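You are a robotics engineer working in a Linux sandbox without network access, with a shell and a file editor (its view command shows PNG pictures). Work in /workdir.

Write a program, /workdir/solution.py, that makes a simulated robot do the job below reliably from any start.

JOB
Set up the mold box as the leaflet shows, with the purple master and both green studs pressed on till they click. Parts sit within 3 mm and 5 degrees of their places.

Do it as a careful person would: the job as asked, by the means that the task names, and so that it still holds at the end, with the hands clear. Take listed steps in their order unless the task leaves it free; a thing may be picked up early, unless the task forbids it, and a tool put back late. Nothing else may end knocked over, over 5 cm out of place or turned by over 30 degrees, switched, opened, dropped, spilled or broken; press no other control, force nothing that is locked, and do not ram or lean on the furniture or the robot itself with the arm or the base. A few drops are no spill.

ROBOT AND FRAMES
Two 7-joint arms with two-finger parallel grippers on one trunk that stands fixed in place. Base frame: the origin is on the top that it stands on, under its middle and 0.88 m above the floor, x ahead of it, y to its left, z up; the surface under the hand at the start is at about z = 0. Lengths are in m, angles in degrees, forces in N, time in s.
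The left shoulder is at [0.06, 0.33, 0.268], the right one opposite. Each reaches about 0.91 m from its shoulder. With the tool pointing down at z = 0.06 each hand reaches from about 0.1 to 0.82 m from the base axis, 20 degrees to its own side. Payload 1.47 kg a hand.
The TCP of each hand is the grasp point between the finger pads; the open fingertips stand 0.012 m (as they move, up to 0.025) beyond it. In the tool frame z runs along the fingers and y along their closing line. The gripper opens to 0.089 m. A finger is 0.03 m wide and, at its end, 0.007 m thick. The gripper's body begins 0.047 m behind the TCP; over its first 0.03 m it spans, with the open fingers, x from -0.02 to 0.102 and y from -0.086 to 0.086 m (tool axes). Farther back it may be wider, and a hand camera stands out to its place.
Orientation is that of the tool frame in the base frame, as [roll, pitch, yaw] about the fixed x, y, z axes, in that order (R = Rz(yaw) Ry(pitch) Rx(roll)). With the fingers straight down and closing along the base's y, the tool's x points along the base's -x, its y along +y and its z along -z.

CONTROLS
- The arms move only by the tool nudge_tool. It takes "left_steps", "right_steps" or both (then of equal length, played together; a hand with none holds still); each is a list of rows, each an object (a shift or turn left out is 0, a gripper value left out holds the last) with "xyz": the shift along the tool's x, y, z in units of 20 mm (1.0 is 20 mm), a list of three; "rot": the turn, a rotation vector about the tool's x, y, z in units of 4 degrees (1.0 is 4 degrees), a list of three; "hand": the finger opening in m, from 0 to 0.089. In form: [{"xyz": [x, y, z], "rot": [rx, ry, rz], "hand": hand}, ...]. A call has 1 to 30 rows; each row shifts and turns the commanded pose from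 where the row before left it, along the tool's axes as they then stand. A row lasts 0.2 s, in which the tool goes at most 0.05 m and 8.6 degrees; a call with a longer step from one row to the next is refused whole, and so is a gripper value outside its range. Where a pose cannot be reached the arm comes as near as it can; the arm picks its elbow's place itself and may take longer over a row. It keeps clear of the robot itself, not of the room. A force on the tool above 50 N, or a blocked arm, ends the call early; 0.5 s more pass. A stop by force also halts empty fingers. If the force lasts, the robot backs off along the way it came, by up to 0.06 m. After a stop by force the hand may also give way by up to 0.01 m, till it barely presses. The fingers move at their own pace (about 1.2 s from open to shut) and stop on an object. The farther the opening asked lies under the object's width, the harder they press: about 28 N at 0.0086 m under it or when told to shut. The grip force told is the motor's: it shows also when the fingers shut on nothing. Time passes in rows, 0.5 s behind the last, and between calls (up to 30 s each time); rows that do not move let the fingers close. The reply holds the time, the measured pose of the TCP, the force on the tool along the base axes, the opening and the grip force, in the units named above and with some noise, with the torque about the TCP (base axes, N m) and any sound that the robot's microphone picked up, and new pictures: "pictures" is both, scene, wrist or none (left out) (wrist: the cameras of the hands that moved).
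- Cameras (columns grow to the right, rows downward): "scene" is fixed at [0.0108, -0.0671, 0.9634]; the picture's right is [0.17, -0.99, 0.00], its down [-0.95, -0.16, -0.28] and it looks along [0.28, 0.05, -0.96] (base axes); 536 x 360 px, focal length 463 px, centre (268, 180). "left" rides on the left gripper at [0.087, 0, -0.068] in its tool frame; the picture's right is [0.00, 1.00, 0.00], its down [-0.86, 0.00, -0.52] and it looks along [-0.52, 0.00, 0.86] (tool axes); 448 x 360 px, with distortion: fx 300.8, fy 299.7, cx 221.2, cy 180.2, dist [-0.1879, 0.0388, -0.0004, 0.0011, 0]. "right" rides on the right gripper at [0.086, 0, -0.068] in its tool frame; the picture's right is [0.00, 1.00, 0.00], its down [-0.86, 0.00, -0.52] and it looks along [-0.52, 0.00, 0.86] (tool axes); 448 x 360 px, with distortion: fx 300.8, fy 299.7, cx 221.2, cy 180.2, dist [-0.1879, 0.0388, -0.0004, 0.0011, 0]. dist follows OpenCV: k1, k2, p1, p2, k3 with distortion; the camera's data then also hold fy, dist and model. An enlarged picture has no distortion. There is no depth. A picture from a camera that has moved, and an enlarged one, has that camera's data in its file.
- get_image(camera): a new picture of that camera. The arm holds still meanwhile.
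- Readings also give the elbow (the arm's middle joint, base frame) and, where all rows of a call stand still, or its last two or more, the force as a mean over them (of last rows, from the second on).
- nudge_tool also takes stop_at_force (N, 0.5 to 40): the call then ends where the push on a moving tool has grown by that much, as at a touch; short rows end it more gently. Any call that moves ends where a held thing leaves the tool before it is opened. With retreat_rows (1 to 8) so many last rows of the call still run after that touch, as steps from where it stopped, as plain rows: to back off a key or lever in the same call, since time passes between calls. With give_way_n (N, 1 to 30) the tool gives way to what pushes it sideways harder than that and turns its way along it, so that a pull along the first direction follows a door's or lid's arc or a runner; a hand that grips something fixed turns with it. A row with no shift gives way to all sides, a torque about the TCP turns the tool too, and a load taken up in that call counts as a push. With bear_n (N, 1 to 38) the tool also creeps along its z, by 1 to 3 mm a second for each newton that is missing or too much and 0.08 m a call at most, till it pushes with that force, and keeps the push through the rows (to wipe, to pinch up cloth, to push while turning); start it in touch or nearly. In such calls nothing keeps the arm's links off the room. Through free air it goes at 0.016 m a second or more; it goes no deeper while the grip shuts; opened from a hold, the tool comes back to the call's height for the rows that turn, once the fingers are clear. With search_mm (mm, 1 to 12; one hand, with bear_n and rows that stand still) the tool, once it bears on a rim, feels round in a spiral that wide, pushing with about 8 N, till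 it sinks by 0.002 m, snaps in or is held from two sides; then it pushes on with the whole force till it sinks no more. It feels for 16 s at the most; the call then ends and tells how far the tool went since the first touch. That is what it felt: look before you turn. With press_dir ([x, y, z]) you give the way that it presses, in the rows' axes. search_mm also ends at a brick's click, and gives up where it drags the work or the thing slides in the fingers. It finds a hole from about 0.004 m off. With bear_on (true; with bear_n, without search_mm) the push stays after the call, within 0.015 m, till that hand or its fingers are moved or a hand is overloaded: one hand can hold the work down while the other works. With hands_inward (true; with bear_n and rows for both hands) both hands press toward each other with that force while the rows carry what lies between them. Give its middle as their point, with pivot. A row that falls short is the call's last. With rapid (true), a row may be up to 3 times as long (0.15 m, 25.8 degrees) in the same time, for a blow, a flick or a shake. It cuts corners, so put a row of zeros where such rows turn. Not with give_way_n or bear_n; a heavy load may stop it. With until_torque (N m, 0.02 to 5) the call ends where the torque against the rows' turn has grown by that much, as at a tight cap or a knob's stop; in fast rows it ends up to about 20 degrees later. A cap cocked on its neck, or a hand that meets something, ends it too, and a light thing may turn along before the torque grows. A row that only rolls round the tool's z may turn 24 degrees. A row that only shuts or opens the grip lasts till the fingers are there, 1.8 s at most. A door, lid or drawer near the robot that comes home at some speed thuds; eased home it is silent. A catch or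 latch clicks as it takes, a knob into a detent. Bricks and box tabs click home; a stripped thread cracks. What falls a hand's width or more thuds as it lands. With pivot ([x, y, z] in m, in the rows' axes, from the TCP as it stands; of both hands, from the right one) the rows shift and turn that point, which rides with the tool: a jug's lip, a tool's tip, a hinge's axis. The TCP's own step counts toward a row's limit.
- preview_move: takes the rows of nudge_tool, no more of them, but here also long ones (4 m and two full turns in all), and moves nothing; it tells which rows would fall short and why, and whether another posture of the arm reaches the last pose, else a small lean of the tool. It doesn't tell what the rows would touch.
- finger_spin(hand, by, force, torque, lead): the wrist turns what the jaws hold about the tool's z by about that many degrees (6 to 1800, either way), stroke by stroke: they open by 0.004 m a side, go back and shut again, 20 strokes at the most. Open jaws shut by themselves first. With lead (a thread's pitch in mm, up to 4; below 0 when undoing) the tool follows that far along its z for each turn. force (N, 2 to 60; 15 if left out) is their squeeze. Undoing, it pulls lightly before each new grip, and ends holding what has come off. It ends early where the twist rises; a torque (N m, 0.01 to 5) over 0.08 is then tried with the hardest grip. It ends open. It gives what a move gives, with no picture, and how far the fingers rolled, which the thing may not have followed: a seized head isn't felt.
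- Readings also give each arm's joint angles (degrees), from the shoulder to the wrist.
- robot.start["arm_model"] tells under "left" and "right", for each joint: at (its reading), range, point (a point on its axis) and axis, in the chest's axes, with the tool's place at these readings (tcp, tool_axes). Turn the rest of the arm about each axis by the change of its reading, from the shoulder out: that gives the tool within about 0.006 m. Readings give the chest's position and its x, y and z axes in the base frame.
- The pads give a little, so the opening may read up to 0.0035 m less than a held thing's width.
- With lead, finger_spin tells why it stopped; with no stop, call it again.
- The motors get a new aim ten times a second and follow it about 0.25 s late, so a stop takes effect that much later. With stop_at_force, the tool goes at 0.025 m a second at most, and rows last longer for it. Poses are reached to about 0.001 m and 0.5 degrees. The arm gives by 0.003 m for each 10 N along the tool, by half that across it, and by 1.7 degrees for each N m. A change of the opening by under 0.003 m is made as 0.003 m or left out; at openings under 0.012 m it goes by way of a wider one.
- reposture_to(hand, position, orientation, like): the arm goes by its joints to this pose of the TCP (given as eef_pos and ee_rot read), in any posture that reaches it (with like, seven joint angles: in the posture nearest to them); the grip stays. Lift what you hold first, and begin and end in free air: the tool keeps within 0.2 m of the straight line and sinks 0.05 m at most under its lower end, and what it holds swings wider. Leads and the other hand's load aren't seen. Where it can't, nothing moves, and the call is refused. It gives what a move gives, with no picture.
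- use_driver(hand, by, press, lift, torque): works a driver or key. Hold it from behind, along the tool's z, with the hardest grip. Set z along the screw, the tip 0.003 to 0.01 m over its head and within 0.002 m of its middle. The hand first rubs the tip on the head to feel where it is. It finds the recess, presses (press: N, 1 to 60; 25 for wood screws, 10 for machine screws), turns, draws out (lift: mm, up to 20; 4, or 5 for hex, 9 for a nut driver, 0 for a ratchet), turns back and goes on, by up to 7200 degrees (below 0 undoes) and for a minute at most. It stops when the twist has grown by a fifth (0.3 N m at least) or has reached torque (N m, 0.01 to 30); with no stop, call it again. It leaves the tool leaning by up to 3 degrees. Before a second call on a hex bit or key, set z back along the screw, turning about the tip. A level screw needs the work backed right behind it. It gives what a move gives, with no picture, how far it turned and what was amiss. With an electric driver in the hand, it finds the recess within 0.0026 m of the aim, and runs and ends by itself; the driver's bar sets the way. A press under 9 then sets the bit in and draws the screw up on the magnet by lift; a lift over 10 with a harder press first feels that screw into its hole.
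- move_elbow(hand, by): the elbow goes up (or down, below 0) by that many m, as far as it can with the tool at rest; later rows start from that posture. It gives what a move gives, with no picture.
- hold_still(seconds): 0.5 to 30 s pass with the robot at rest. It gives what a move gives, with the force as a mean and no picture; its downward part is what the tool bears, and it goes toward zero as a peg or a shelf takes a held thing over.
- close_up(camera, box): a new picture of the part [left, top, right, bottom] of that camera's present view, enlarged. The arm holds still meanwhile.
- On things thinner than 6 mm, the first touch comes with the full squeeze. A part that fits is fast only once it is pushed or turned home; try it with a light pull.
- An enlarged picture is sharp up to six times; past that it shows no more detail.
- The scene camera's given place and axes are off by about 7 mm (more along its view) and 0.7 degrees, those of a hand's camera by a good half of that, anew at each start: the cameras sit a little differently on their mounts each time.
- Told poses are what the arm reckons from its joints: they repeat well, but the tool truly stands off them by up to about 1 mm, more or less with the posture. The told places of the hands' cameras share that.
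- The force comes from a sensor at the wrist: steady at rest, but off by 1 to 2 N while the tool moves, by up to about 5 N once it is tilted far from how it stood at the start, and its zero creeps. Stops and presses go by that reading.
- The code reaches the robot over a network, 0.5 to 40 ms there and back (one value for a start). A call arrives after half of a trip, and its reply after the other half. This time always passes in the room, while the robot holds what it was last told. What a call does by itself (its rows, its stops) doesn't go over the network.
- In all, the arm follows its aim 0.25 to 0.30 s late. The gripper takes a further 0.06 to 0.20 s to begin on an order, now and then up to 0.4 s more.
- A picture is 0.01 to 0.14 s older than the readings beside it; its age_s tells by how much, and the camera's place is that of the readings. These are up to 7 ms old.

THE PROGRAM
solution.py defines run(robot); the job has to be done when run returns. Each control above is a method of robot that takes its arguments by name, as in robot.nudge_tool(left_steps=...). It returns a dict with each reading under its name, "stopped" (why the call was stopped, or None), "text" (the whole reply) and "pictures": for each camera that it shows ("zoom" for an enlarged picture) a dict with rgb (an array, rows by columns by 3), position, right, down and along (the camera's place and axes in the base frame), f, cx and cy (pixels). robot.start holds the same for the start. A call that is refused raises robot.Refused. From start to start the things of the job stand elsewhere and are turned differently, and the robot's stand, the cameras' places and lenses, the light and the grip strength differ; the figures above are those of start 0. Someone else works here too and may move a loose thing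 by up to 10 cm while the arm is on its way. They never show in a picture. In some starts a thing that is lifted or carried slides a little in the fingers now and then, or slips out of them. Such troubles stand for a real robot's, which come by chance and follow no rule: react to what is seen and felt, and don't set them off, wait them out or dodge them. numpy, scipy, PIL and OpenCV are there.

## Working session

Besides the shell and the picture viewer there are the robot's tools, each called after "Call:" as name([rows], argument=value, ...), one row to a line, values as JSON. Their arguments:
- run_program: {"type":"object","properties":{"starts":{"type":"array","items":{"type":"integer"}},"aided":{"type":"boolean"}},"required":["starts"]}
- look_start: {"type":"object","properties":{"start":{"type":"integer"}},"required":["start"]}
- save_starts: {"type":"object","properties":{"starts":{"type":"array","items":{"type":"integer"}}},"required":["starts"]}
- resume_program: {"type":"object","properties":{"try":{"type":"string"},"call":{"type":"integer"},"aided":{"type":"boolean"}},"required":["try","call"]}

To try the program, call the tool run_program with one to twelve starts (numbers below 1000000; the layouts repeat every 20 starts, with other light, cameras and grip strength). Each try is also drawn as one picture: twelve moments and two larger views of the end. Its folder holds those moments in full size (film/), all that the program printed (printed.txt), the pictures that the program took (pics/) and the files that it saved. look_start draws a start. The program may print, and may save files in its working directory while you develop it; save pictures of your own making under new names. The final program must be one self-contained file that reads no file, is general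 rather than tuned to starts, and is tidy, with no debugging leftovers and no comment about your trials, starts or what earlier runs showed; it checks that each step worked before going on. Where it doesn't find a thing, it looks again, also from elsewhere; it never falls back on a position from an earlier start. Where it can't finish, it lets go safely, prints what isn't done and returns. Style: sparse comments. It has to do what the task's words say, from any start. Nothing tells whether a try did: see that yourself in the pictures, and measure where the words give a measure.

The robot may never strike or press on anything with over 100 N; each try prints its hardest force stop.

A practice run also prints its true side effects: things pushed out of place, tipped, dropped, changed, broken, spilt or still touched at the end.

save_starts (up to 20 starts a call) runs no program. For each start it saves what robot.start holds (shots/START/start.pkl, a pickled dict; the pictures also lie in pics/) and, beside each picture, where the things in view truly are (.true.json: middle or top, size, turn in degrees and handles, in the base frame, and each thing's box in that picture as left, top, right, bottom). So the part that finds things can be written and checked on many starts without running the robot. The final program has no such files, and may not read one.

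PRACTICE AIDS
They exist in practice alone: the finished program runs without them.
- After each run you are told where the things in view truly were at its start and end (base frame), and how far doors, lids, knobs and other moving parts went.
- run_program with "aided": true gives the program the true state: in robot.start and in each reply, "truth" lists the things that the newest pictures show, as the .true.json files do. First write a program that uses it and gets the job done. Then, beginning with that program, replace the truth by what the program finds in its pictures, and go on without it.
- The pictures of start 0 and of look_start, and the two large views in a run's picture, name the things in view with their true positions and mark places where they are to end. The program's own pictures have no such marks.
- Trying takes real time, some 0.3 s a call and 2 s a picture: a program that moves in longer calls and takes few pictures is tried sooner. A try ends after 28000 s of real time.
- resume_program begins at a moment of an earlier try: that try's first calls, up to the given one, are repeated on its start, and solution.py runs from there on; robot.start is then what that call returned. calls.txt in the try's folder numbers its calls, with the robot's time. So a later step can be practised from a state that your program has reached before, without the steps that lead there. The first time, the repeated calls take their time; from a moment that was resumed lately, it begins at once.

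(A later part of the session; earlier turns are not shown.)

```bash
cd /workdir/dev; wc -l src/*.py; cat build.sh; cat src/1_geometry.py src/2_arm.py
```

```text
  251 src/1_geometry.py
  276 src/2_arm.py
  291 src/3_vision.py
  285 src/4_bench.py
  415 src/5_job.py
 1518 total
#!/bin/bash
cd /workdir/dev
cat src/*.py > main.py
if [ "$1" = final ]; then cp main.py ../solution.py; else cat main.py tail.py $1 > ../solution.py; fi
python3 -m pyflakes main.py 2>/dev/null; python3 -c "import ast;ast.parse(open('/workdir/solution.py').read())"; wc -l main.py
"""Sets up the mold box: master, both studs, blue walls, orange walls, in the leaflet's order."""
import contextlib
import itertools
import math

import cv2
import numpy as np
from scipy.optimize import least_squares
from scipy.sparse.csgraph import dijkstra
from scipy.spatial.transform import Rotation

BOARD_HALF = np.array([0.1, 0.29])
BOARD_TOP = 0.009
BASE_HALF = 0.066
BASE_HEIGHT = 0.018
GROOVE_DEPTH = 0.006
PIN_HEIGHT = 0.008
CLUTTER_TOP = 0.078
HALF = {'master': (0.019, 0.019, 0.014), 'stud': (0.007, 0.007, 0.009),
        'blue': (0.06, 0.003, 0.027), 'orange': (0.06, 0.003, 0.027)}
COUNT = {'master': 1, 'stud': 2, 'blue': 2, 'orange': 2}
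WALLS = ('blue', 'orange')
NAMES = {'master': 'master', 'stud': 'stud', 'blue': 'blue wall', 'orange': 'orange wall'}
TIP_HEIGHT = {'master': 0.012, 'stud': 0.0025, 'blue': 0.03, 'orange': 0.03}
RINGS = [(0, 0)] + [(r * math.cos(a), r * math.sin(a)) for r, n in ((0.001, 6), (0.002, 10))
                    for a in np.linspace(0, 2 * np.pi, n, endpoint=False)]
# In the base's frame: origin in the middle of its top, x toward a blue dot.
DOTS = np.array([[0.055, 0, 0], [0, 0.055, 0], [-0.055, 0, 0], [0, -0.055, 0]])
STUD_PINS = ((0.025, -0.025), (-0.025, 0.025))
CAMERA = np.array([0.087, 0, -0.068])
SIGHT_ANGLE = 24


class Setback(Exception):
    """A step went wrong and may be tried again."""


class Unreachable(Setback):
    """No safe posture or way was found; nothing has moved."""


class Slipped(Setback):
    def __init__(self, arm, part):
        super().__init__(f'the {NAMES[part.kind]} slipped out of the fingers')
        self.arm, self.part = arm, part


class GiveUp(Exception):
    """The job cannot be finished."""


def turn(axis, degrees):
    return Rotation.from_euler(axis, degrees, degrees=True).as_matrix()


def pose(p=(0, 0, 0), R=np.eye(3)):
    T = np.eye(4)
    T[:3, :3], T[:3, 3] = R, p
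    return T


def level(x, y, z, yaw=0.0):
    return pose((x, y, z), turn('z', yaw))


PLAN = ([('master', level(0, 0, HALF['master'][2]))] + [('stud', level(x, y, HALF['stud'][2])) for x, y in STUD_PINS]
        + [('blue', level(x, 0, HALF['blue'][2] - GROOVE_DEPTH, 90)) for x in (0.04, -0.04)]
        + [('orange', level(0, y, HALF['orange'][2] - GROOVE_DEPTH)) for y in (0.04, -0.04)])


def nudged(values):
    return pose(values[:3], Rotation.from_rotvec(values[3:]).as_matrix())


def moved(T, shift):
    return pose(T[:3, 3] + shift, T[:3, :3])


def at_height(T, z):
    return pose((T[0, 3], T[1, 3], z), T[:3, :3])


def carry(T, points):
    return np.asarray(points) @ T[:3, :3].T + T[:3, 3]


def azimuth(v):
    return math.degrees(math.atan2(v[1], v[0]))


def angle_between(a, b):
    return math.degrees(math.atan2(np.linalg.norm(np.cross(a, b)), np.dot(a, b)))


def tilt_of(T):
    return angle_between(T[:3, 2], (0, 0, 1))


def wrap(degrees, period=360):
    return (degrees + period / 2) % period - period / 2


def tool_at(point, heading, tilt=0.0, offset=(0, 0, 0)):
    """Tool pose that has `offset` at `point`; the camera faces `heading` and rises with `tilt`."""
    R = turn('z', heading + 180) @ turn('y', tilt) @ np.diag([-1.0, 1.0, -1.0])
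    return pose(np.asarray(point) - R @ offset, R)


def tip_reach(opening):
    return -0.0299 + math.sqrt(0.055 ** 2 - (opening / 2 - 0.009) ** 2)


def finger_spheres(opening):
    tip, side, rows = tip_reach(opening), opening / 2, []
    for back, r, n in ((0.0035, 0.0035, 5), (0.011, 0.005, 4), (0.02, 0.006, 3), (0.03, 0.007, 3), (0.04, 0.009, 2)):
        rows += [(x, side + r, tip - back, r) for x in np.linspace(r - 0.015, 0.015 - r, n)]
    for x in (-0.007, 0.007):
        rows += [(x, side + 0.013, tip - 0.048, 0.012), (x, side + 0.024, tip - 0.061, 0.013),
                 (x, 0.6 * side + 0.035, -0.065, 0.016)]
    return np.vstack([rows, np.multiply(rows, [1, -1, 1, 1])])


BODY_SPHERES = np.array([[0, 0.022, -0.077, 0.031], [0, -0.022, -0.077, 0.031], [0, 0, -0.115, 0.048],
                         [-0.035, 0, -0.1, 0.028], [0.088, 0, -0.075, 0.028], [0.055, 0, -0.1, 0.025]])


def solid(T, half, rounding=0.0):
    return T, np.array(half, float), rounding


def block(frame, x, y, z):
    low, high = np.transpose([x, y, z])
    return solid(frame @ pose((low + high) / 2), (high - low) / 2)


def post(x, y, top, radius):
    return solid(pose((x, y, top / 2)), (radius, radius, top / 2), radius)


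def distance(solids, points):
    """Signed distance from each point to the nearest of some boxes with rounded upright edges."""
    if not solids:
        return np.ones(points.shape[:-1])
    frames, half, rounding = (np.array(column) for column in zip(*solids))
    axes = frames[:, :3, :3]
    local = (points.reshape(-1, 3) @ np.hstack(axes)).reshape(-1, len(solids), 3)
    q = np.abs(local - np.einsum('sj,sjk->sk', frames[:, :3, 3], axes)) - half
    x, y, z = q[..., 0] + rounding, q[..., 1] + rounding, q[..., 2]
    side = np.hypot(np.maximum(x, 0), np.maximum(y, 0)) + np.minimum(np.maximum(x, y), 0) - rounding
    d = np.hypot(np.maximum(side, 0), np.maximum(z, 0)) + np.minimum(np.maximum(side, z), 0)
    return d.min(1).reshape(points.shape[:-1])


def sphere_gap(solids, spheres, T=np.eye(4)):
    return np.min(distance(solids, carry(T, spheres[:, :3])) - spheres[:, 3])


STAND = [post(0, 0, 1.2, 0.03), post(0, 0, 0.07, 0.057), block(pose(), (0, 0.062), (-0.022, 0.022), (0, 0.125)),
         block(pose(), (-0.1, 0.1), (-0.13, 0.13), (0.78, 1.2)), post(0.06, 0.33, 0.25, 0.066), post(0.06, -0.33, 0.25, 0.066)]


def room_solids(board):
    """Keep-out zones for the leaflet, the machines and the walls round the board."""
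    here = pose((board[0, 3], board[1, 3], 0))
    leaflet = here @ pose((0.121, -0.07, 0), turn('y', 36))
    return [block(leaflet, (0, 0.2), (-0.235, 0.235), (0, 0.335)),
            solid(here @ pose((0.183, 0.22, 0)), (0.073, 0.077, 0.072), 0.045),
            solid(here @ pose((0.183, 0.22, 0)), (0.046, 0.05, 0.096), 0.035),
            block(here, (0.04, 0.27), (-0.58, -0.297), (0, 0.103)),
            block(here, (0.005, 0.1), (-0.5, -0.36), (0, 0.04)),
            block(here, (0.0, 0.3), (0.35, 0.6), (0, 0.05)),
            block(here, (0.03, 0.3), (0.38, 0.6), (0, 0.395)),
            block(here, (0.225, 1), (-2, 2), (0.42, 2)),
            block(here, (-1, 1), (0.522, 1), (-1, 2)), block(here, (0.385, 1), (-2, 2), (-1, 2))]


def outline_points(kind):
    """Points whose convex hull is the part, about its middle, with z toward its top."""
    x, y, z = HALF[kind]
    if kind in WALLS:
        bevel = 0.002
        return np.array([(i * a, j * y, h) for i in (-1, 1) for j in (-1, 1) for a, h in ((x, -z), (x, z - bevel), (x - bevel, z))])
    edge = 0.005
    arc = np.linspace(0, np.pi / 2, 7)
    rings = [(x, -z)] + list(zip(x - edge + edge * np.cos(arc), z - edge + edge * np.sin(arc)))
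    around = np.linspace(0, 2 * np.pi, 40, endpoint=False)
    return np.array([(r * math.cos(a), r * math.sin(a), h) for r, h in rings for a in around])


OUTLINES = {kind: outline_points(kind) for kind in HALF}


class Part:
    def __init__(self, kind, T):
        self.kind, self.T, self.seat = kind, T, None

    @property
    def p(self):
        return self.T[:3, 3]

    @property
    def bottom(self):
        return carry(self.T, OUTLINES[self.kind])[:, 2].min()

    @property
    def upright(self):
        return tilt_of(self.T) < (15 if self.kind in WALLS else 8)

    def solid(self):
        return solid(self.T, HALF[self.kind], 0 if self.kind in WALLS else HALF[self.kind][0])

    def spheres(self, T):
        if self.kind in WALLS:
            return np.array([(*carry(T, (x, 0, z)), 0.009) for x in np.linspace(-0.053, 0.053, 6) for z in (-0.02, 0.02)])
        return np.array([(*T[:3, 3], 1.15 * max(HALF[self.kind]))])


def footing(part):
    """How far the part is from resting on the table, the board, the base or the seated master."""
    top = BOARD_TOP + BASE_HEIGHT
    return min((z - part.bottom for z in (0, BOARD_TOP, top, top + 2 * HALF['master'][2])), key=abs)


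def squared(R, axis, wanted):
    """R after the least turn that brings `axis` onto `wanted`."""
    return Rotation.align_vectors([wanted], [axis])[0].as_matrix() @ R


def settled(part):
    """A measured pose, with the tilt and height that the part's support leaves it."""
    R = part.T[:3, :3]
    for axis in R.T[1:] if part.kind in WALLS else R.T[2:]:
        if abs(axis[2]) > 0.988:
            R = squared(R, axis, (0, 0, axis[2]))
        elif abs(axis[2]) < 0.15 and part.kind not in WALLS:
            R = squared(R, axis, axis * (1, 1, 0))
    miss = footing(Part(part.kind, pose(part.p, R)))
    return pose(part.p + (0, 0, miss if abs(miss) < 0.003 else 0), R)


def between_pads(kind, T, opening):
    """A part's pose in the tool's frame once the pads have centred and squared it."""
    R = T[:3, :3]
    axis = R[:, 1] if kind in WALLS and opening < 0.012 else R[:, 2]
    if kind not in WALLS:
        R = squared(R, axis, axis * ((0, 1, 0) if abs(axis[1]) > 0.7 else (1, 0, 1)))
    elif opening < 0.012 or abs(axis[1]) > 0.99:
        R = squared(R, axis, axis * (0, 1, 0))
    return pose(T[:3, 3] * (1, 0, 1), R)


def spin(axis, angles):
    K = np.cross(np.eye(3), axis)
    return np.eye(3) + np.sin(angles)[:, None, None] * K + (1 - np.cos(angles))[:, None, None] * (K @ K)


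class Chain:
    """Kinematics of one arm, for many postures at once."""
    PLAIN = np.radians([[-110, -96, -120, 20, -136, -2, -180], [150, 90, 120, 182, 136, 165, 180]])

    def __init__(self, model, chest):
        self.at = np.radians(model['at'])
        low, high = np.radians(model['range']).T
        self.low, self.high = np.maximum(low, self.PLAIN[0]), np.minimum(high, self.PLAIN[1])
        self.points = carry(chest, model['point'])
        self.axes = np.array(model['axis']) @ chest[:3, :3].T
        self.axes /= np.linalg.norm(self.axes, axis=1, keepdims=True)
        self.tool = chest @ pose(model['tcp'], Rotation.from_matrix(np.transpose(model['tool_axes'])).as_matrix())

    def forward(self, q):
        R, t = np.eye(3)[None], np.zeros((len(q), 3))
        points, axes = np.empty((2, len(q), 7, 3))
        for i in range(7):
            points[:, i], axes[:, i] = R @ self.points[i] + t, R @ self.axes[i]
            R = R @ spin(self.axes[i], q[:, i] - self.at[i])
            t = points[:, i] - R @ self.points[i]
        T = np.tile(np.eye(4), (len(q), 1, 1))
        T[:, :3, :3], T[:, :3, 3] = R, t
        return points, axes, T @ self.tool

    def solve(self, q, goal, rounds):
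        """Postures near q that reach the goals, and how freely the tool can move there (below 0: not reached)."""
        for _ in range(rounds):
            points, axes, T = self.forward(q)
            twist = Rotation.from_matrix(goal[:, :3, :3] @ T[:, :3, :3].transpose(0, 2, 1)).as_rotvec()
            error = np.hstack([goal[:, :3, 3] - T[:, :3, 3], 0.2 * twist])
            J = np.concatenate([np.cross(axes, T[:, None, :3, 3] - points), 0.2 * axes], 2)
            gram = J.transpose(0, 2, 1) @ J
            step = (J @ np.linalg.solve(gram + 1e-4 * np.eye(6), error[..., None]))[..., 0]
            q = q + step / np.maximum(1, np.abs(step).max(1, keepdims=True) / 0.5)
        ease = np.sqrt(np.abs(np.linalg.eigvalsh(gram)[:, 0]))
        return q, np.where(np.linalg.norm(error, axis=1) < 5e-4, ease, -1)

    def margin(self, q):
        return np.degrees(np.minimum(q - self.low, self.high - q).min(1))

    def spheres(self, q, tool_spheres):
        """Centres and radii of spheres that cover the arm: five at the shoulder, ten more, then the tool's."""
        P, A, T = self.forward(q)
        shoulder, elbow, wrist = P[:, 1], P[:, 3], P[:, 4]
        along = A[:, 4] * np.sign(np.sum(A[:, 4] * (wrist - elbow), 1, keepdims=True))
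        links = [(shoulder + d * A[:, 1], 0.062) for d in (-0.04, 0.04)]
        links += [(shoulder + t * (P[:, 2] - shoulder), 0.062) for t in (0, 0.33, 0.66, 1)]
        links += [(elbow, 0.078), ((elbow + wrist - 0.2 * along) / 2, 0.062), (wrist, 0.062)]
        links += [(wrist - d * along, 0.052) for d in (0.2, 0.135, 0.07)]
        links += [(T[:, :3, 3] - d * T[:, :3, 2], 0.05) for d in (0.16, 0.2, 0.245)]
        tool = tool_spheres[:, :3] @ T[:, :3, :3].transpose(0, 2, 1) + T[:, None, :3, 3]
        centres = np.concatenate([np.stack([c for c, _ in links], 1), tool], 1)
        return centres, np.r_[[r for _, r in links], tool_spheres[:, 3]]


class Link:
    """The line to the robot; keeps the newest readings and counts the parts heard to click home."""

    def __init__(self, robot):
        self.robot, self.readings, self.clicks = robot, robot.start, 0

    def call(self, name, **arguments):
        try:
            reply = getattr(self.robot, name)(**arguments)
        except self.robot.Refused as refusal:
            raise Unreachable(f'{name} was refused: {refusal}') from None
        if 'left_eef_pos' in reply:
            self.readings = reply
        heard = str(reply.get('heard'))
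        self.clicks += heard.count('snap') - heard.count('pop')
        return reply


class Arm:
    SEEDS = np.radians([[-30, -50, -60, 70, -120, 10, -170], [110, 50, 60, 165, 120, 110, 170]])
    EFFORT = np.array([1.1, 1.4, 1.1, 1.1, 0.8, 0.8, 0.25])
    REST = np.radians([0, -40, 0, 80, 0, 100, -150])

    def __init__(self, link, side):
        start = link.readings
        chest = pose(start['chest position'], Rotation.from_matrix(np.transpose(start['chest axes'])).as_matrix())
        self.link, self.side, self.chain = link, side, Chain(start['arm_model'][side], chest)
        self.aim = self.pose
        self.mount, self.gains, self.calibrated = pose(), None, False
        self.held, self.in_hand = None, None
        self.other = None
        self.random = np.random.default_rng(1)

    def reading(self, name):
        return self.link.readings[f'{self.side}_{name}']

    @property
    def pose(self):
        return pose(self.reading('eef_pos'), turn('xyz', self.reading('ee_rot')))

    @property
    def joints(self):
        return np.radians(self.reading('joint angles'))

    @property
    def opening(self):
        return self.reading('grip_width')

    def command(self, name, **arguments):
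        reply = self.link.call(name, **arguments)
        if self.held and ('left the tool' in (reply['stopped'] or '') or self.opening < 0.002):
            part, self.held, self.aim = self.held, None, self.pose
            raise Slipped(self, part)
        return reply

    def nudge(self, rows, **options):
        return self.command('nudge_tool', **{f'{self.side}_steps': rows}, **options)

    def tool_spheres(self, opening=None):
        rows = [BODY_SPHERES, finger_spheres(self.opening if opening is None else opening)]
        if self.held:
            rows.append(self.held.spheres(self.in_hand))
        return np.vstack(rows)

    def clearance(self, q, solids, tool_spheres, other_q):
        centres, radii = self.chain.spheres(q, tool_spheres)
        others, other_radii = self.other.chain.spheres(other_q[None], self.other.tool_spheres()[::3])
        room = distance(solids, centres[:, 4:]) - radii[4:]
        across = np.linalg.norm(centres[:, :, None] - others[0], axis=-1) - radii[:, None] - other_radii - 0.016
        own = np.linalg.norm(centres[:, 12:, None] - centres[:, None, :5], axis=-1) - radii[12:, None] - radii[:5]
        return np.minimum.reduce([room.min(1), across.min((1, 2)), own.min((1, 2))])

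    def postures(self, paths, solids, other_q, tries=14):
        """For each path of tool poses, the best posture to begin it in and that posture's merit."""
        goals = np.repeat(np.array(paths), tries, 0)
        seeds = self.random.uniform(*self.SEEDS, (len(goals), 7))
        seeds[::tries] = self.joints
        first, _ = self.chain.solve(seeds, goals[:, 0], 25)
        middle = (self.chain.low + self.chain.high) / 2
        q = first = (first - middle + np.pi) % (2 * np.pi) - np.pi + middle
        gap, margin, ease = np.full((3, len(q)), [[0.035], [25.0], [0.06]])
        for i in range(goals.shape[1]):
            q, freedom = self.chain.solve(q, goals[:, i], 6)
            gap = np.minimum(gap, self.clearance(q, solids, BODY_SPHERES, other_q))
            margin, ease = np.minimum(margin, self.chain.margin(q)), np.minimum(ease, freedom)
        merit = gap / 0.035 + margin / 50 + ease / 0.12 - 0.15 * np.linalg.norm((first - self.joints) * self.EFFORT, axis=1)
        merit -= 0.5 * np.maximum(0, np.abs(first[:, 2]) - 1.2) + 0.5 * np.maximum(0, np.abs(first[:, 0] - 0.7) - 1.3)
        merit = np.where((gap > 0.003) & (margin > 4) & (ease > 0.015), merit, -np.inf).reshape(len(paths), tries)
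        best = merit.argmax(1) + tries * np.arange(len(paths))
        return first[best], merit.max(1)

    def route(self, goal, solids):
        """Postures to pass through, from a lazily checked random road map."""
        start, tool_spheres = self.joints, self.tool_spheres()

        def gap(q):
            return self.clearance(q, solids, tool_spheres, self.other.joints)

        need = min(0.015, gap(np.array([start, goal])).min() - 0.003)
        between = np.linspace(start, goal, 5).repeat(4, 0)
        higher = self.chain.forward(between)[2]
        higher[:, 2, 3] = np.maximum(higher[:, 2, 3], higher[[0, -1], 2, 3].min()) + np.tile([0.012, 0.03, 0.07, 0.14], 5)
        raised = self.chain.solve(between, higher, 8)[0]
        for count, spread in ((0, 0), (60, 0.25), (120, 0.5), (200, 0.9)):
            nodes = start + self.random.random((count, 1)) * (goal - start) + self.random.normal(0, spread, (count, 7))
            nodes = np.vstack([raised, nodes])
            nodes = np.vstack([start, goal, nodes[(self.chain.margin(nodes) > 6) & (gap(nodes) > need + 0.004)]])
            cost = np.linalg.norm((nodes[:, None] - nodes) * self.EFFORT, axis=-1) + 0.15
            checked = set()
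            for _ in range(150):
                before = dijkstra(cost, indices=1, return_predecessors=True)[1]
                if before[0] < 0:
                    break
                way = [0]
                while way[-1] != 1:
                    way.append(before[way[-1]])
                for a, b in zip(way, way[1:]):
                    steps = 3 + int(np.abs(nodes[a] - nodes[b]).max() / 0.06)
                    if (a, b) not in checked and gap(np.linspace(nodes[a], nodes[b], steps)).min() < need:
                        cost[a, b] = cost[b, a] = np.inf
                        break
                    checked.add((a, b))
                else:
                    return nodes[way]
        raise Unreachable(f'no free way for the {self.side} arm')

    def travel(self, goal, solids, T=None):
        way = self.route(goal, solids)
        stops = []
        for a, b in zip(way, way[1:]):
            legs = 1 + int(np.max(np.abs(b - a) / np.radians([45, 35, 45, 45, 70, 60, 130])))
            stops += list(np.linspace(a, b, legs + 1)[1:])
        poses = self.chain.forward(np.array(stops))[2]
        if T is not None:
            poses[-1] = T
        for q, target in zip(stops, poses):
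            angles = Rotation.from_matrix(target[:3, :3]).as_euler('xyz', degrees=True)
            reply = self.command('reposture_to', hand=self.side, position=target[:3, 3].tolist(),
                                 orientation=angles.tolist(), like=np.degrees(q).tolist())
            self.aim = self.pose if reply['stopped'] else target
            if reply['stopped'] or np.abs(self.joints - q).max() > 0.6:
                raise Setback(f"the {self.side} arm did not get there: {reply['stopped']}")

    def preview(self, path):
        """Asks the robot whether it could follow some straight moves from here."""
        shifts = np.diff([T[:3, 3] for T in (self.aim, *path)], axis=0) @ self.aim[:3, :3]
        rows = [{'xyz': (shift / 0.04).tolist()} for shift in shifts.repeat(2, 0)]
        if rows and 'fall short' in self.link.call('preview_move', **{f'{self.side}_steps': rows})['text']:
            raise Unreachable(f'the {self.side} hand would fall short')

    def slide(self, T, step=0.03, stop=None):
        """Straight move. With `stop` it ends at a touch of that force, and tells whether it did."""
        while True:
            start = self.aim
            shift = T[:3, 3] - start[:3, 3]
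            twist = Rotation.from_matrix(start[:3, :3].T @ T[:3, :3]).as_rotvec()
            count = max(1, math.ceil(np.linalg.norm(shift) / step), math.ceil(np.linalg.norm(twist) / 0.12))
            rows, aim = [], start
            for _ in range(min(count, 30)):
                local = aim[:3, :3].T @ shift / count
                rows.append({'xyz': (local / 0.02).tolist(), 'rot': (np.degrees(twist) / count / 4).tolist()})
                aim = aim @ nudged(np.r_[local, twist / count])
            reply = self.nudge(rows, stop_at_force=stop) if stop else self.nudge(rows)
            self.aim = aim
            if reply['stopped']:
                if not stop or 'force' not in reply['stopped']:
                    self.aim = self.pose
                    raise Setback(f"the {self.side} hand was stopped: {reply['stopped']}")
                done = (self.pose[:3, 3] - start[:3, 3]) @ shift / max(shift @ shift, 1e-9)
                self.aim = moved(aim, start[:3, 3] + done * shift - aim[:3, 3])
                return True
            if count <= 30:
                return False

    def go(self, T, step=0.03, stop=None):
        """Straight move that has to arrive."""
        touched = self.slide(T, step, stop)
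        miss = T[:3, 3] - self.pose[:3, 3]
        if not touched and 0.0015 < np.linalg.norm(miss) < 0.015:
            self.aim = moved(self.aim, -miss)
            touched = self.slide(T, step, stop)
        if touched or np.linalg.norm(T[:3, 3] - self.pose[:3, 3]) > 0.004:
            raise Setback(f'the {self.side} hand ' + ('met something on its way' if touched else 'fell short'))

    def rise(self, z, step=0.03):
        if self.aim[2, 3] < z:
            self.slide(at_height(self.aim, z), step)

    def grip(self, opening):
        self.nudge([{'hand': opening}])

    def feel_for_hole(self):
        down = -self.aim[2, :3]
        self.nudge([{'xyz': [0, 0, 0]}] * 3, bear_n=8, search_mm=5, press_dir=down.tolist())
        self.aim = pose(self.pose[:3, 3], self.aim[:3, :3])

    def look(self, point=None, radius=None):
        """A picture of the hand's camera; with a point, enlarged round it."""
        if point is None:
            picture = self.link.call('get_image', camera=self.side)['pictures'][self.side]
        else:
            lens = self.link.robot.start['pictures'][self.side]
            height, width = lens['rgb'].shape[:2]
            eye = self.pose @ pose(CAMERA, turn('y', -31.2) @ turn('z', 90)) @ self.mount
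            local = carry(np.linalg.inv(eye), point)
            u, v = Lens(lens).pixels(local[None])[0]
            half_v = np.clip(lens['f'] * radius / local[2], height / 12, height / 2)
            half_u = half_v * width / height
            u, v = np.clip(u, half_u, width - half_u), np.clip(v, half_v, height - half_v)
            box = [int(round(x)) for x in (u - half_u, v - half_v, u + half_u, v + half_v)]
            picture = self.link.call('close_up', camera=self.side, box=box)['pictures']['zoom']
        if self.gains is None:
            self.gains = white_balance(picture['rgb'])
        return View(picture, self)
```

```bash
cd /workdir/dev; cat src/3_vision.py
```

```text
def white_balance(rgb):
    """Channel gains that make the table cloth grey."""
    pixels = cv2.blur(rgb, (3, 3)).reshape(-1, 3) + 1.0
    gains = np.ones(3)
    for limit in (0.3, 0.15, 0.1):
        shown = pixels * gains
        top = shown.max(1)
        pale = (1 - shown.min(1) / top < limit) & (top > np.median(top)) & (pixels.max(1) < 250)
        if pale.sum() > 500:
            white = np.median(pixels[pale] / pixels[pale].mean(1, keepdims=True), 0)
            gains = 1 / white
    return gains


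def colour_mask(rgb, kind):
    r, g, b = np.moveaxis(np.log(rgb + 4), -1, 0)
    red, blue = r - g, b - g
    if kind == 'master':
        return (red + 0.55 * blue > 0.22) & (blue > 0.25 * red - 0.14) & (red > 0.12)
    if kind == 'stud':
        return (red + 0.5 * blue < -0.27) & (blue < 0.25 * red)
    if kind == 'blue':
        return (blue - 0.2 * red > 0.28) & (red < 0.02)
    if kind == 'orange':
        return (blue + 0.7 * np.maximum(red - 0.5, 0) < -0.64) & (red > 0.33)
    return (red > 0.1) & (red < 0.5) & (blue < -0.15) & (blue > -0.7)


class Lens:
    def __init__(self, picture):
        f = picture['f']
        self.K = np.array([[f, 0, picture['cx'] - 0.5], [0, picture.get('fy', f), picture['cy'] - 0.5], [0, 0, 1]])
        self.dist = np.array(picture.get('dist', np.zeros(5)), float)

    def pixels(self, local):
        k1, k2, p1, p2, k3 = self.dist
        x, y = np.moveaxis(local[..., :2] / np.maximum(local[..., 2:], 1e-3), -1, 0)
        rr = x * x + y * y
        radial = 1 + rr * (k1 + rr * (k2 + rr * k3))
        bent = np.stack([x * radial + 2 * p1 * x * y + p2 * (rr + 2 * x * x),
                         y * radial + 2 * p2 * x * y + p1 * (rr + 2 * y * y)], -1)
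        return bent * self.K[[0, 1], [0, 1]] + self.K[:2, 2]

    def rays(self, pixels):
        enough = (cv2.TERM_CRITERIA_COUNT, 20, 0)
        flat = cv2.undistortPointsIter(np.reshape(pixels, (-1, 1, 2)).astype(float), self.K, self.dist, None, None, enough)
        return np.c_[flat[:, 0], np.ones(len(flat))]


class View:
    """A hand camera's picture with its place in the room."""

    def __init__(self, picture, arm):
        self.arm, self.lens, self.tool = arm, Lens(picture), arm.pose
        self.rgb = cv2.GaussianBlur((picture['rgb'] * arm.gains).astype(np.float32), (0, 0), 0.7)
        axes = np.transpose([picture['right'], picture['down'], picture['along']])
        self.told = pose(picture['position'], Rotation.from_matrix(axes).as_matrix())
        free = np.zeros(self.rgb.shape[:2], np.uint8)
        free[3:-3, 3:-3] = 1
        spheres = finger_spheres(arm.opening)
        local = carry(np.linalg.inv(self.T) @ self.tool, spheres[:, :3])
        for (u, v), size in zip(self.lens.pixels(local), self.lens.K[0, 0] * (spheres[:, 3] + 0.002) / local[:, 2]):
            cv2.circle(free, (int(np.clip(u, -9e3, 9e3)), int(np.clip(v, -9e3, 9e3))), int(size), 0, -1)
        self.free = free > 0

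    @property
    def T(self):
        return self.told @ self.arm.mount

    @property
    def eye(self):
        return self.T[:3, 3]

    def pixels(self, points):
        return self.lens.pixels(carry(np.linalg.inv(self.T), points))

    def on_plane(self, pixels, z):
        rays = self.lens.rays(pixels) @ self.T[:3, :3].T
        return self.eye + rays * ((z - self.eye[2]) / np.minimum(rays[:, 2], -1e-3))[:, None]

    def lacks(self, part, others):
        """Whether the part's place is in plain sight and shows nothing of its colour."""
        corners = self.pixels(carry(part.T, OUTLINES[part.kind]))
        left, top = np.maximum(corners.min(0) - 4, 0).astype(int)
        right, bottom = np.maximum(corners.max(0) + 5, 0).astype(int)
        window = np.s_[top:bottom, left:right]
        free = self.free[window]
        if not free.size or free.mean() < 0.97 or sight_gap(self.eye, part.p[None], others)[0] < 0.003:
            return False
        return colour_mask(self.rgb[window], part.kind).mean() < 0.03

    def blank_out(self, part):
        """Greys a part out, so that it cannot merge with another of its colour."""
        corners = self.pixels(carry(part.T, 1.12 * OUTLINES[part.kind]))
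        if np.abs(corners).max() < 3000:
            cover = cv2.fillConvexPoly(np.zeros(self.free.shape, np.uint8), cv2.convexHull(corners.astype(np.int32)), 1)
            self.rgb[cover > 0] = 128
            self.free &= cv2.dilate(cover, np.ones((7, 7))) == 0

    def hole_shade(self, part):
        """How bright the middle of a round part's upper end is, against the ring about it."""
        up = part.T[:3, 2] * np.sign(part.T[2, 2])
        circle = np.array([(math.cos(a), math.sin(a), 0) for a in np.arange(0, 6.2, 0.26)])
        middle, ring = (self.pixels(part.p + HALF[part.kind][2] * up + r * circle).astype(np.float32)[None]
                        for r in (0.0015, HALF[part.kind][0] * 0.3 + 0.0033))
        grey = self.rgb.max(-1)
        return np.median(cv2.remap(grey, middle, None, cv2.INTER_LINEAR)) / np.median(cv2.remap(grey, ring, None, cv2.INTER_LINEAR) + 1)

    def colour_share(self, kind, points):
        where = self.pixels(points).astype(np.float32)[None]
        return colour_mask(cv2.remap(self.rgb, where, None, cv2.INTER_LINEAR), kind).mean()

    def shows_inverted(self, part):
        """Above 0 where the hole or the slots are seen at the other end than the part's pose has them."""
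        if part.kind not in WALLS:
            return (0.72 - self.hole_shade(part)) * np.sign(part.T[2, 2])
        slots = np.array([(x, 0, z) for x in (-0.04, 0.04) for z in np.linspace(0.008, 0.022, 8)])
        upper, lower = (self.colour_share(part.kind, carry(part.T, slots * side)) for side in (1, -1))
        return upper - lower if part.kind == 'blue' else lower - upper

    def from_above(self, centre, half, cell):
        """The picture laid onto the level plane through `centre`; rows run along x."""
        x, y = (centre[i] + np.arange(-half[i], half[i], cell) for i in (0, 1))
        grid = np.stack(np.broadcast_arrays(x[:, None], y[None], centre[2]), -1)
        where = np.clip(self.pixels(grid), -10, 9e3).astype(np.float32)
        seen = cv2.remap(self.free.astype(np.uint8), where, None, cv2.INTER_NEAREST) > 0
        return cv2.remap(self.rgb, where, None, cv2.INTER_LINEAR), seen, grid

    def blobs(self, kind, z):
        """Patches of a part's colour as (place at height z, area in square metres, outline in pixels)."""
        mask = cv2.morphologyEx(colour_mask(self.rgb, kind).astype(np.uint8), cv2.MORPH_OPEN, np.ones((2, 2), np.uint8))
        found = []
        for contour in cv2.findContours(mask, cv2.RETR_EXTERNAL, cv2.CHAIN_APPROX_NONE)[0]:
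            moments = cv2.moments(cv2.convexHull(contour))
            if moments['m00'] > 12:
                place = self.on_plane([moments['m10'] / moments['m00'], moments['m01'] / moments['m00']], z)[0]
                scale = carry(np.linalg.inv(self.T), place)[2] / self.lens.K[0, 0]
                found.append((place, moments['m00'] * scale ** 2, contour[:, 0] - 0.5))
        return found

    def tangents(self, outline, place, others):
        """Planes (normal, offset, spread) through the camera that touch an outline where nothing hides it."""
        rays = self.lens.rays(outline)
        angles = np.radians(np.arange(3, 360, 7.5))
        ways = np.c_[np.cos(angles), np.sin(angles)]
        reach = ways @ rays[:, :2].T
        touch = reach.argmax(1)
        normals = np.c_[ways, -reach.max(1)] @ self.T[:3, :3].T
        normals /= np.linalg.norm(normals, axis=1, keepdims=True)
        u, v = np.round(outline[touch]).astype(int).T
        sights = rays[touch] @ self.T[:3, :3].T
        ends = self.eye + sights * (sights @ (place - self.eye) / np.sum(sights ** 2, 1))[:, None]
        usable = self.free[v, u] & (sight_gap(self.eye, ends, others) > 0.0015)
        pixel = np.linalg.norm(ends - self.eye, axis=1) / self.lens.K[0, 0]
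        return np.c_[normals, normals @ self.eye + 0.9 * pixel, np.maximum(0.0004, pixel)][usable]


def sight_gap(eye, points, solids):
    """How near the lines of sight to some points pass the solids."""
    back = eye - points
    back /= np.linalg.norm(back, axis=1, keepdims=True)
    samples = points[:, None] + np.arange(0.006, 0.11, 0.003)[:, None] * back[:, None]
    return distance(solids, samples).min(1)


def fit_outline(kind, planes, place, slack):
    """Fits a pose place(x) to tangent planes; `slack` is the spread allowed for each x. Gives the pose and its misfit."""
    slack = np.array(slack)
    if kind in WALLS and len(slack) == 3:
        # A standing wall's foot is hidden or tinted by what it stands in.
        corners = carry(place(0 * slack), OUTLINES[kind])
        planes = planes[corners[(planes[:, :3] @ corners.T).argmax(1), 2] > corners[:, 2].mean()]

    def misses(x):
        T = place(x * slack)
        return ((planes[:, :3] @ carry(T, OUTLINES[kind]).T).max(1) - planes[:, 3]) / planes[:, 4]

    x = np.zeros(len(slack))
    for loss in ('soft_l1', 'cauchy'):
        x = least_squares(lambda x: np.r_[misses(x), x], x, loss=loss, max_nfev=40).x
    return place(x * slack), float(np.mean(np.log1p(misses(x) ** 2)))


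def fit_free(kind, planes, centre, starts):
    """Best free pose of a part, from several starting orientations."""
    slack = (0.03, 0.03, 0.015, 60, 60, 30)[:6 if kind in WALLS else 5]
    fits = [fit_outline(kind, planes, lambda x, R=R: pose(centre + x[:3], R @ turn('xyz'[:len(x) - 3], x[3:])), slack)
            for R in starts]
    return min(fits, key=lambda fit: fit[1] + 80 * min(0.004, abs(footing(Part(kind, fit[0])))))


def fit_wall(kind, view, outline, place):
    """Pose of a wall that stands on the board, else a rough one of a wall that has fallen."""
    ground = view.on_plane(outline, place[2])[:, :2]
    _, spread, axes = np.linalg.svd(ground - ground.mean(0), full_matrices=False)
    along, planes = azimuth(axes[0]), view.tangents(outline, place, [])
    if len(planes) < 40 or not 0.03 < spread[0] / math.sqrt(len(ground)) < 0.065:
        return None
    T, misfit = fit_outline(kind, planes, lambda x: level(place[0] + x[0], place[1] + x[1], place[2], along + x[2]), (0.02, 0.02, 20))
    if misfit < 1.0:
        return T
    middle = view.on_plane(view.pixels(place), BOARD_TOP + HALF[kind][1])[0]
    return pose(middle, turn('xz', (90, along)))


def fit_board(views, otherwise=None):
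    """Pose of the rectangle that covers the most wood."""
    cell, centre, half = 0.003, (0.27, 0.03, BOARD_TOP), (0.3, 0.55)
    layers = [view.from_above(centre, half, cell) for view in views]
    wood = sum(np.where(colour_mask(rgb, 'wood'), 1.0, -0.3) * seen for rgb, seen, _ in layers).astype(np.float32)
    middle, best = (half[1] / cell, half[0] / cell), (0, None)
    for yaw in np.arange(-20, 20.1, 0.5):
        M = cv2.getRotationMatrix2D(middle, -yaw, 1)
        cover = cv2.blur(cv2.warpAffine(wood, M, wood.shape[::-1]), tuple(int(round(2 * h / cell)) for h in BOARD_HALF[::-1]))
        row, column = np.unravel_index(cover.argmax(), cover.shape)
        if cover[row, column] > best[0]:
            x, y = turn('z', yaw)[:2, :2] @ [row * cell - half[0], column * cell - half[1]] + centre[:2]
            best = cover[row, column], level(x, y, 0, yaw)
    return best[1] if best[0] > 0.25 else otherwise


def find_dots(view, centre, half):
    """The base's coloured dots near a point, as (0 for blue or 1 for orange, place, pixel)."""
    cell = 0.0005
    rgb, seen, grid = view.from_above(centre, (half, half), cell)
    blueness = (rgb[..., 2] - rgb[..., 0]) / (rgb.max(-1) + 10)
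    radius = np.hypot(*np.mgrid[-18:19, -18:19]) * cell
    disc, ring = radius < 0.0038, (radius > 0.0068) & (radius < 0.009)

    def mean(image, kernel):
        return cv2.filter2D(image, -1, (kernel / kernel.sum()).astype(np.float32))

    around = mean(blueness, ring)
    unrest = np.sqrt(np.maximum(mean(blueness ** 2, ring) - around ** 2, 0))
    plain = (np.abs(around) < 0.22) & (cv2.erode(seen.astype(np.uint8), (radius < 0.0065).astype(np.uint8)) > 0)
    dots = []
    for colour, sign in enumerate((1, -1)):
        contrast = sign * (mean(blueness, disc) - around)
        score = np.where(plain, contrast - 1.5 * unrest, 0)
        for row, column in np.argwhere((score > 0.08) & (score == cv2.dilate(score, np.ones((21, 21))))):
            if min(row, column, len(score) - 1 - row, len(score) - 1 - column) < 18:
                continue
            window = np.s_[row - 18:row + 19, column - 18:column + 19]
            share = sign * (blueness[window] - around[row, column]) / contrast[row, column]
            weight = np.clip(2 * share - 0.5, 0, 1) * (radius < 0.0072)
            r, g, b = rgb[window][disc].mean(0)
            if 0.72 < weight.sum() * cell ** 2 / (np.pi * 0.005 ** 2) < 1.4 and min(r, b) * 0.95 < g < max(r, b):
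                place = np.average(grid[window].reshape(-1, 3), 0, weight.ravel())
                dots.append((colour, place, view.pixels(place)))
    return dots


def match_dots(dots, prior):
    """The base pose that explains the most dots, and {dot index: pixel}. Two dots only count near the prior."""
    best = (1.0, None, None)
    for (i, a), (j, b) in itertools.permutations(itertools.product(range(4), dots), 2):
        seen, known = b[1] - a[1], DOTS[j] - DOTS[i]
        if i >= j or (i % 2, j % 2) != (a[0], b[0]) or abs(np.linalg.norm(seen) / np.linalg.norm(known) - 1) > 0.12:
            continue
        R = turn('z', azimuth(seen) - azimuth(known))
        T = pose((a[1] + b[1] - R @ (DOTS[i] + DOTS[j])) / 2, R)
        matched = {k: pixel for k, spot in enumerate(carry(T, DOTS)) for colour, place, pixel in dots
                   if colour == k % 2 and np.linalg.norm(place - spot) < 0.008}
        score = len(matched) - (1.5 if prior is None else min(1.5, np.linalg.norm(T[:2, 3] - prior[:2, 3]) / 0.012))
        if prior is not None and abs(wrap(azimuth(R[:, 0]) - azimuth(prior[:3, 0]))) > 90:
            continue
        if score > best[0]:
            best = score, T, matched
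    return best[1:]


def fit_base(sightings, guess, mount=None):
    """Base pose from dots seen in some views; with a mount, the camera's true seat on the hand is fitted too."""
    slack = np.r_[0.05, 0.05, 0.002 if mount is None else 0.0003, 30, 0.003, 0.003, 0.007, [0.008] * 3]

    def unpack(x):
        x = x * slack[:len(x)]
        return guess @ level(*x[:4]), None if mount is None else nudged(x[4:])

    def misses(x):
        base, seat = unpack(x)
        errors = []
        for view, matched in sightings:
            eye = view.T if seat is None else view.told @ seat
            local = carry(np.linalg.inv(eye) @ base, DOTS[list(matched)])
            off = view.lens.pixels(local) - list(matched.values())
            errors.append((off * local[:, 2:] / view.lens.K[0, 0]).ravel())
        return np.concatenate(errors)

    x = least_squares(lambda x: np.r_[np.arcsinh(misses(x) / 0.0003), x], np.zeros(4 if mount is None else 10)).x
    return *unpack(x), np.sqrt(np.mean(misses(x) ** 2))
```

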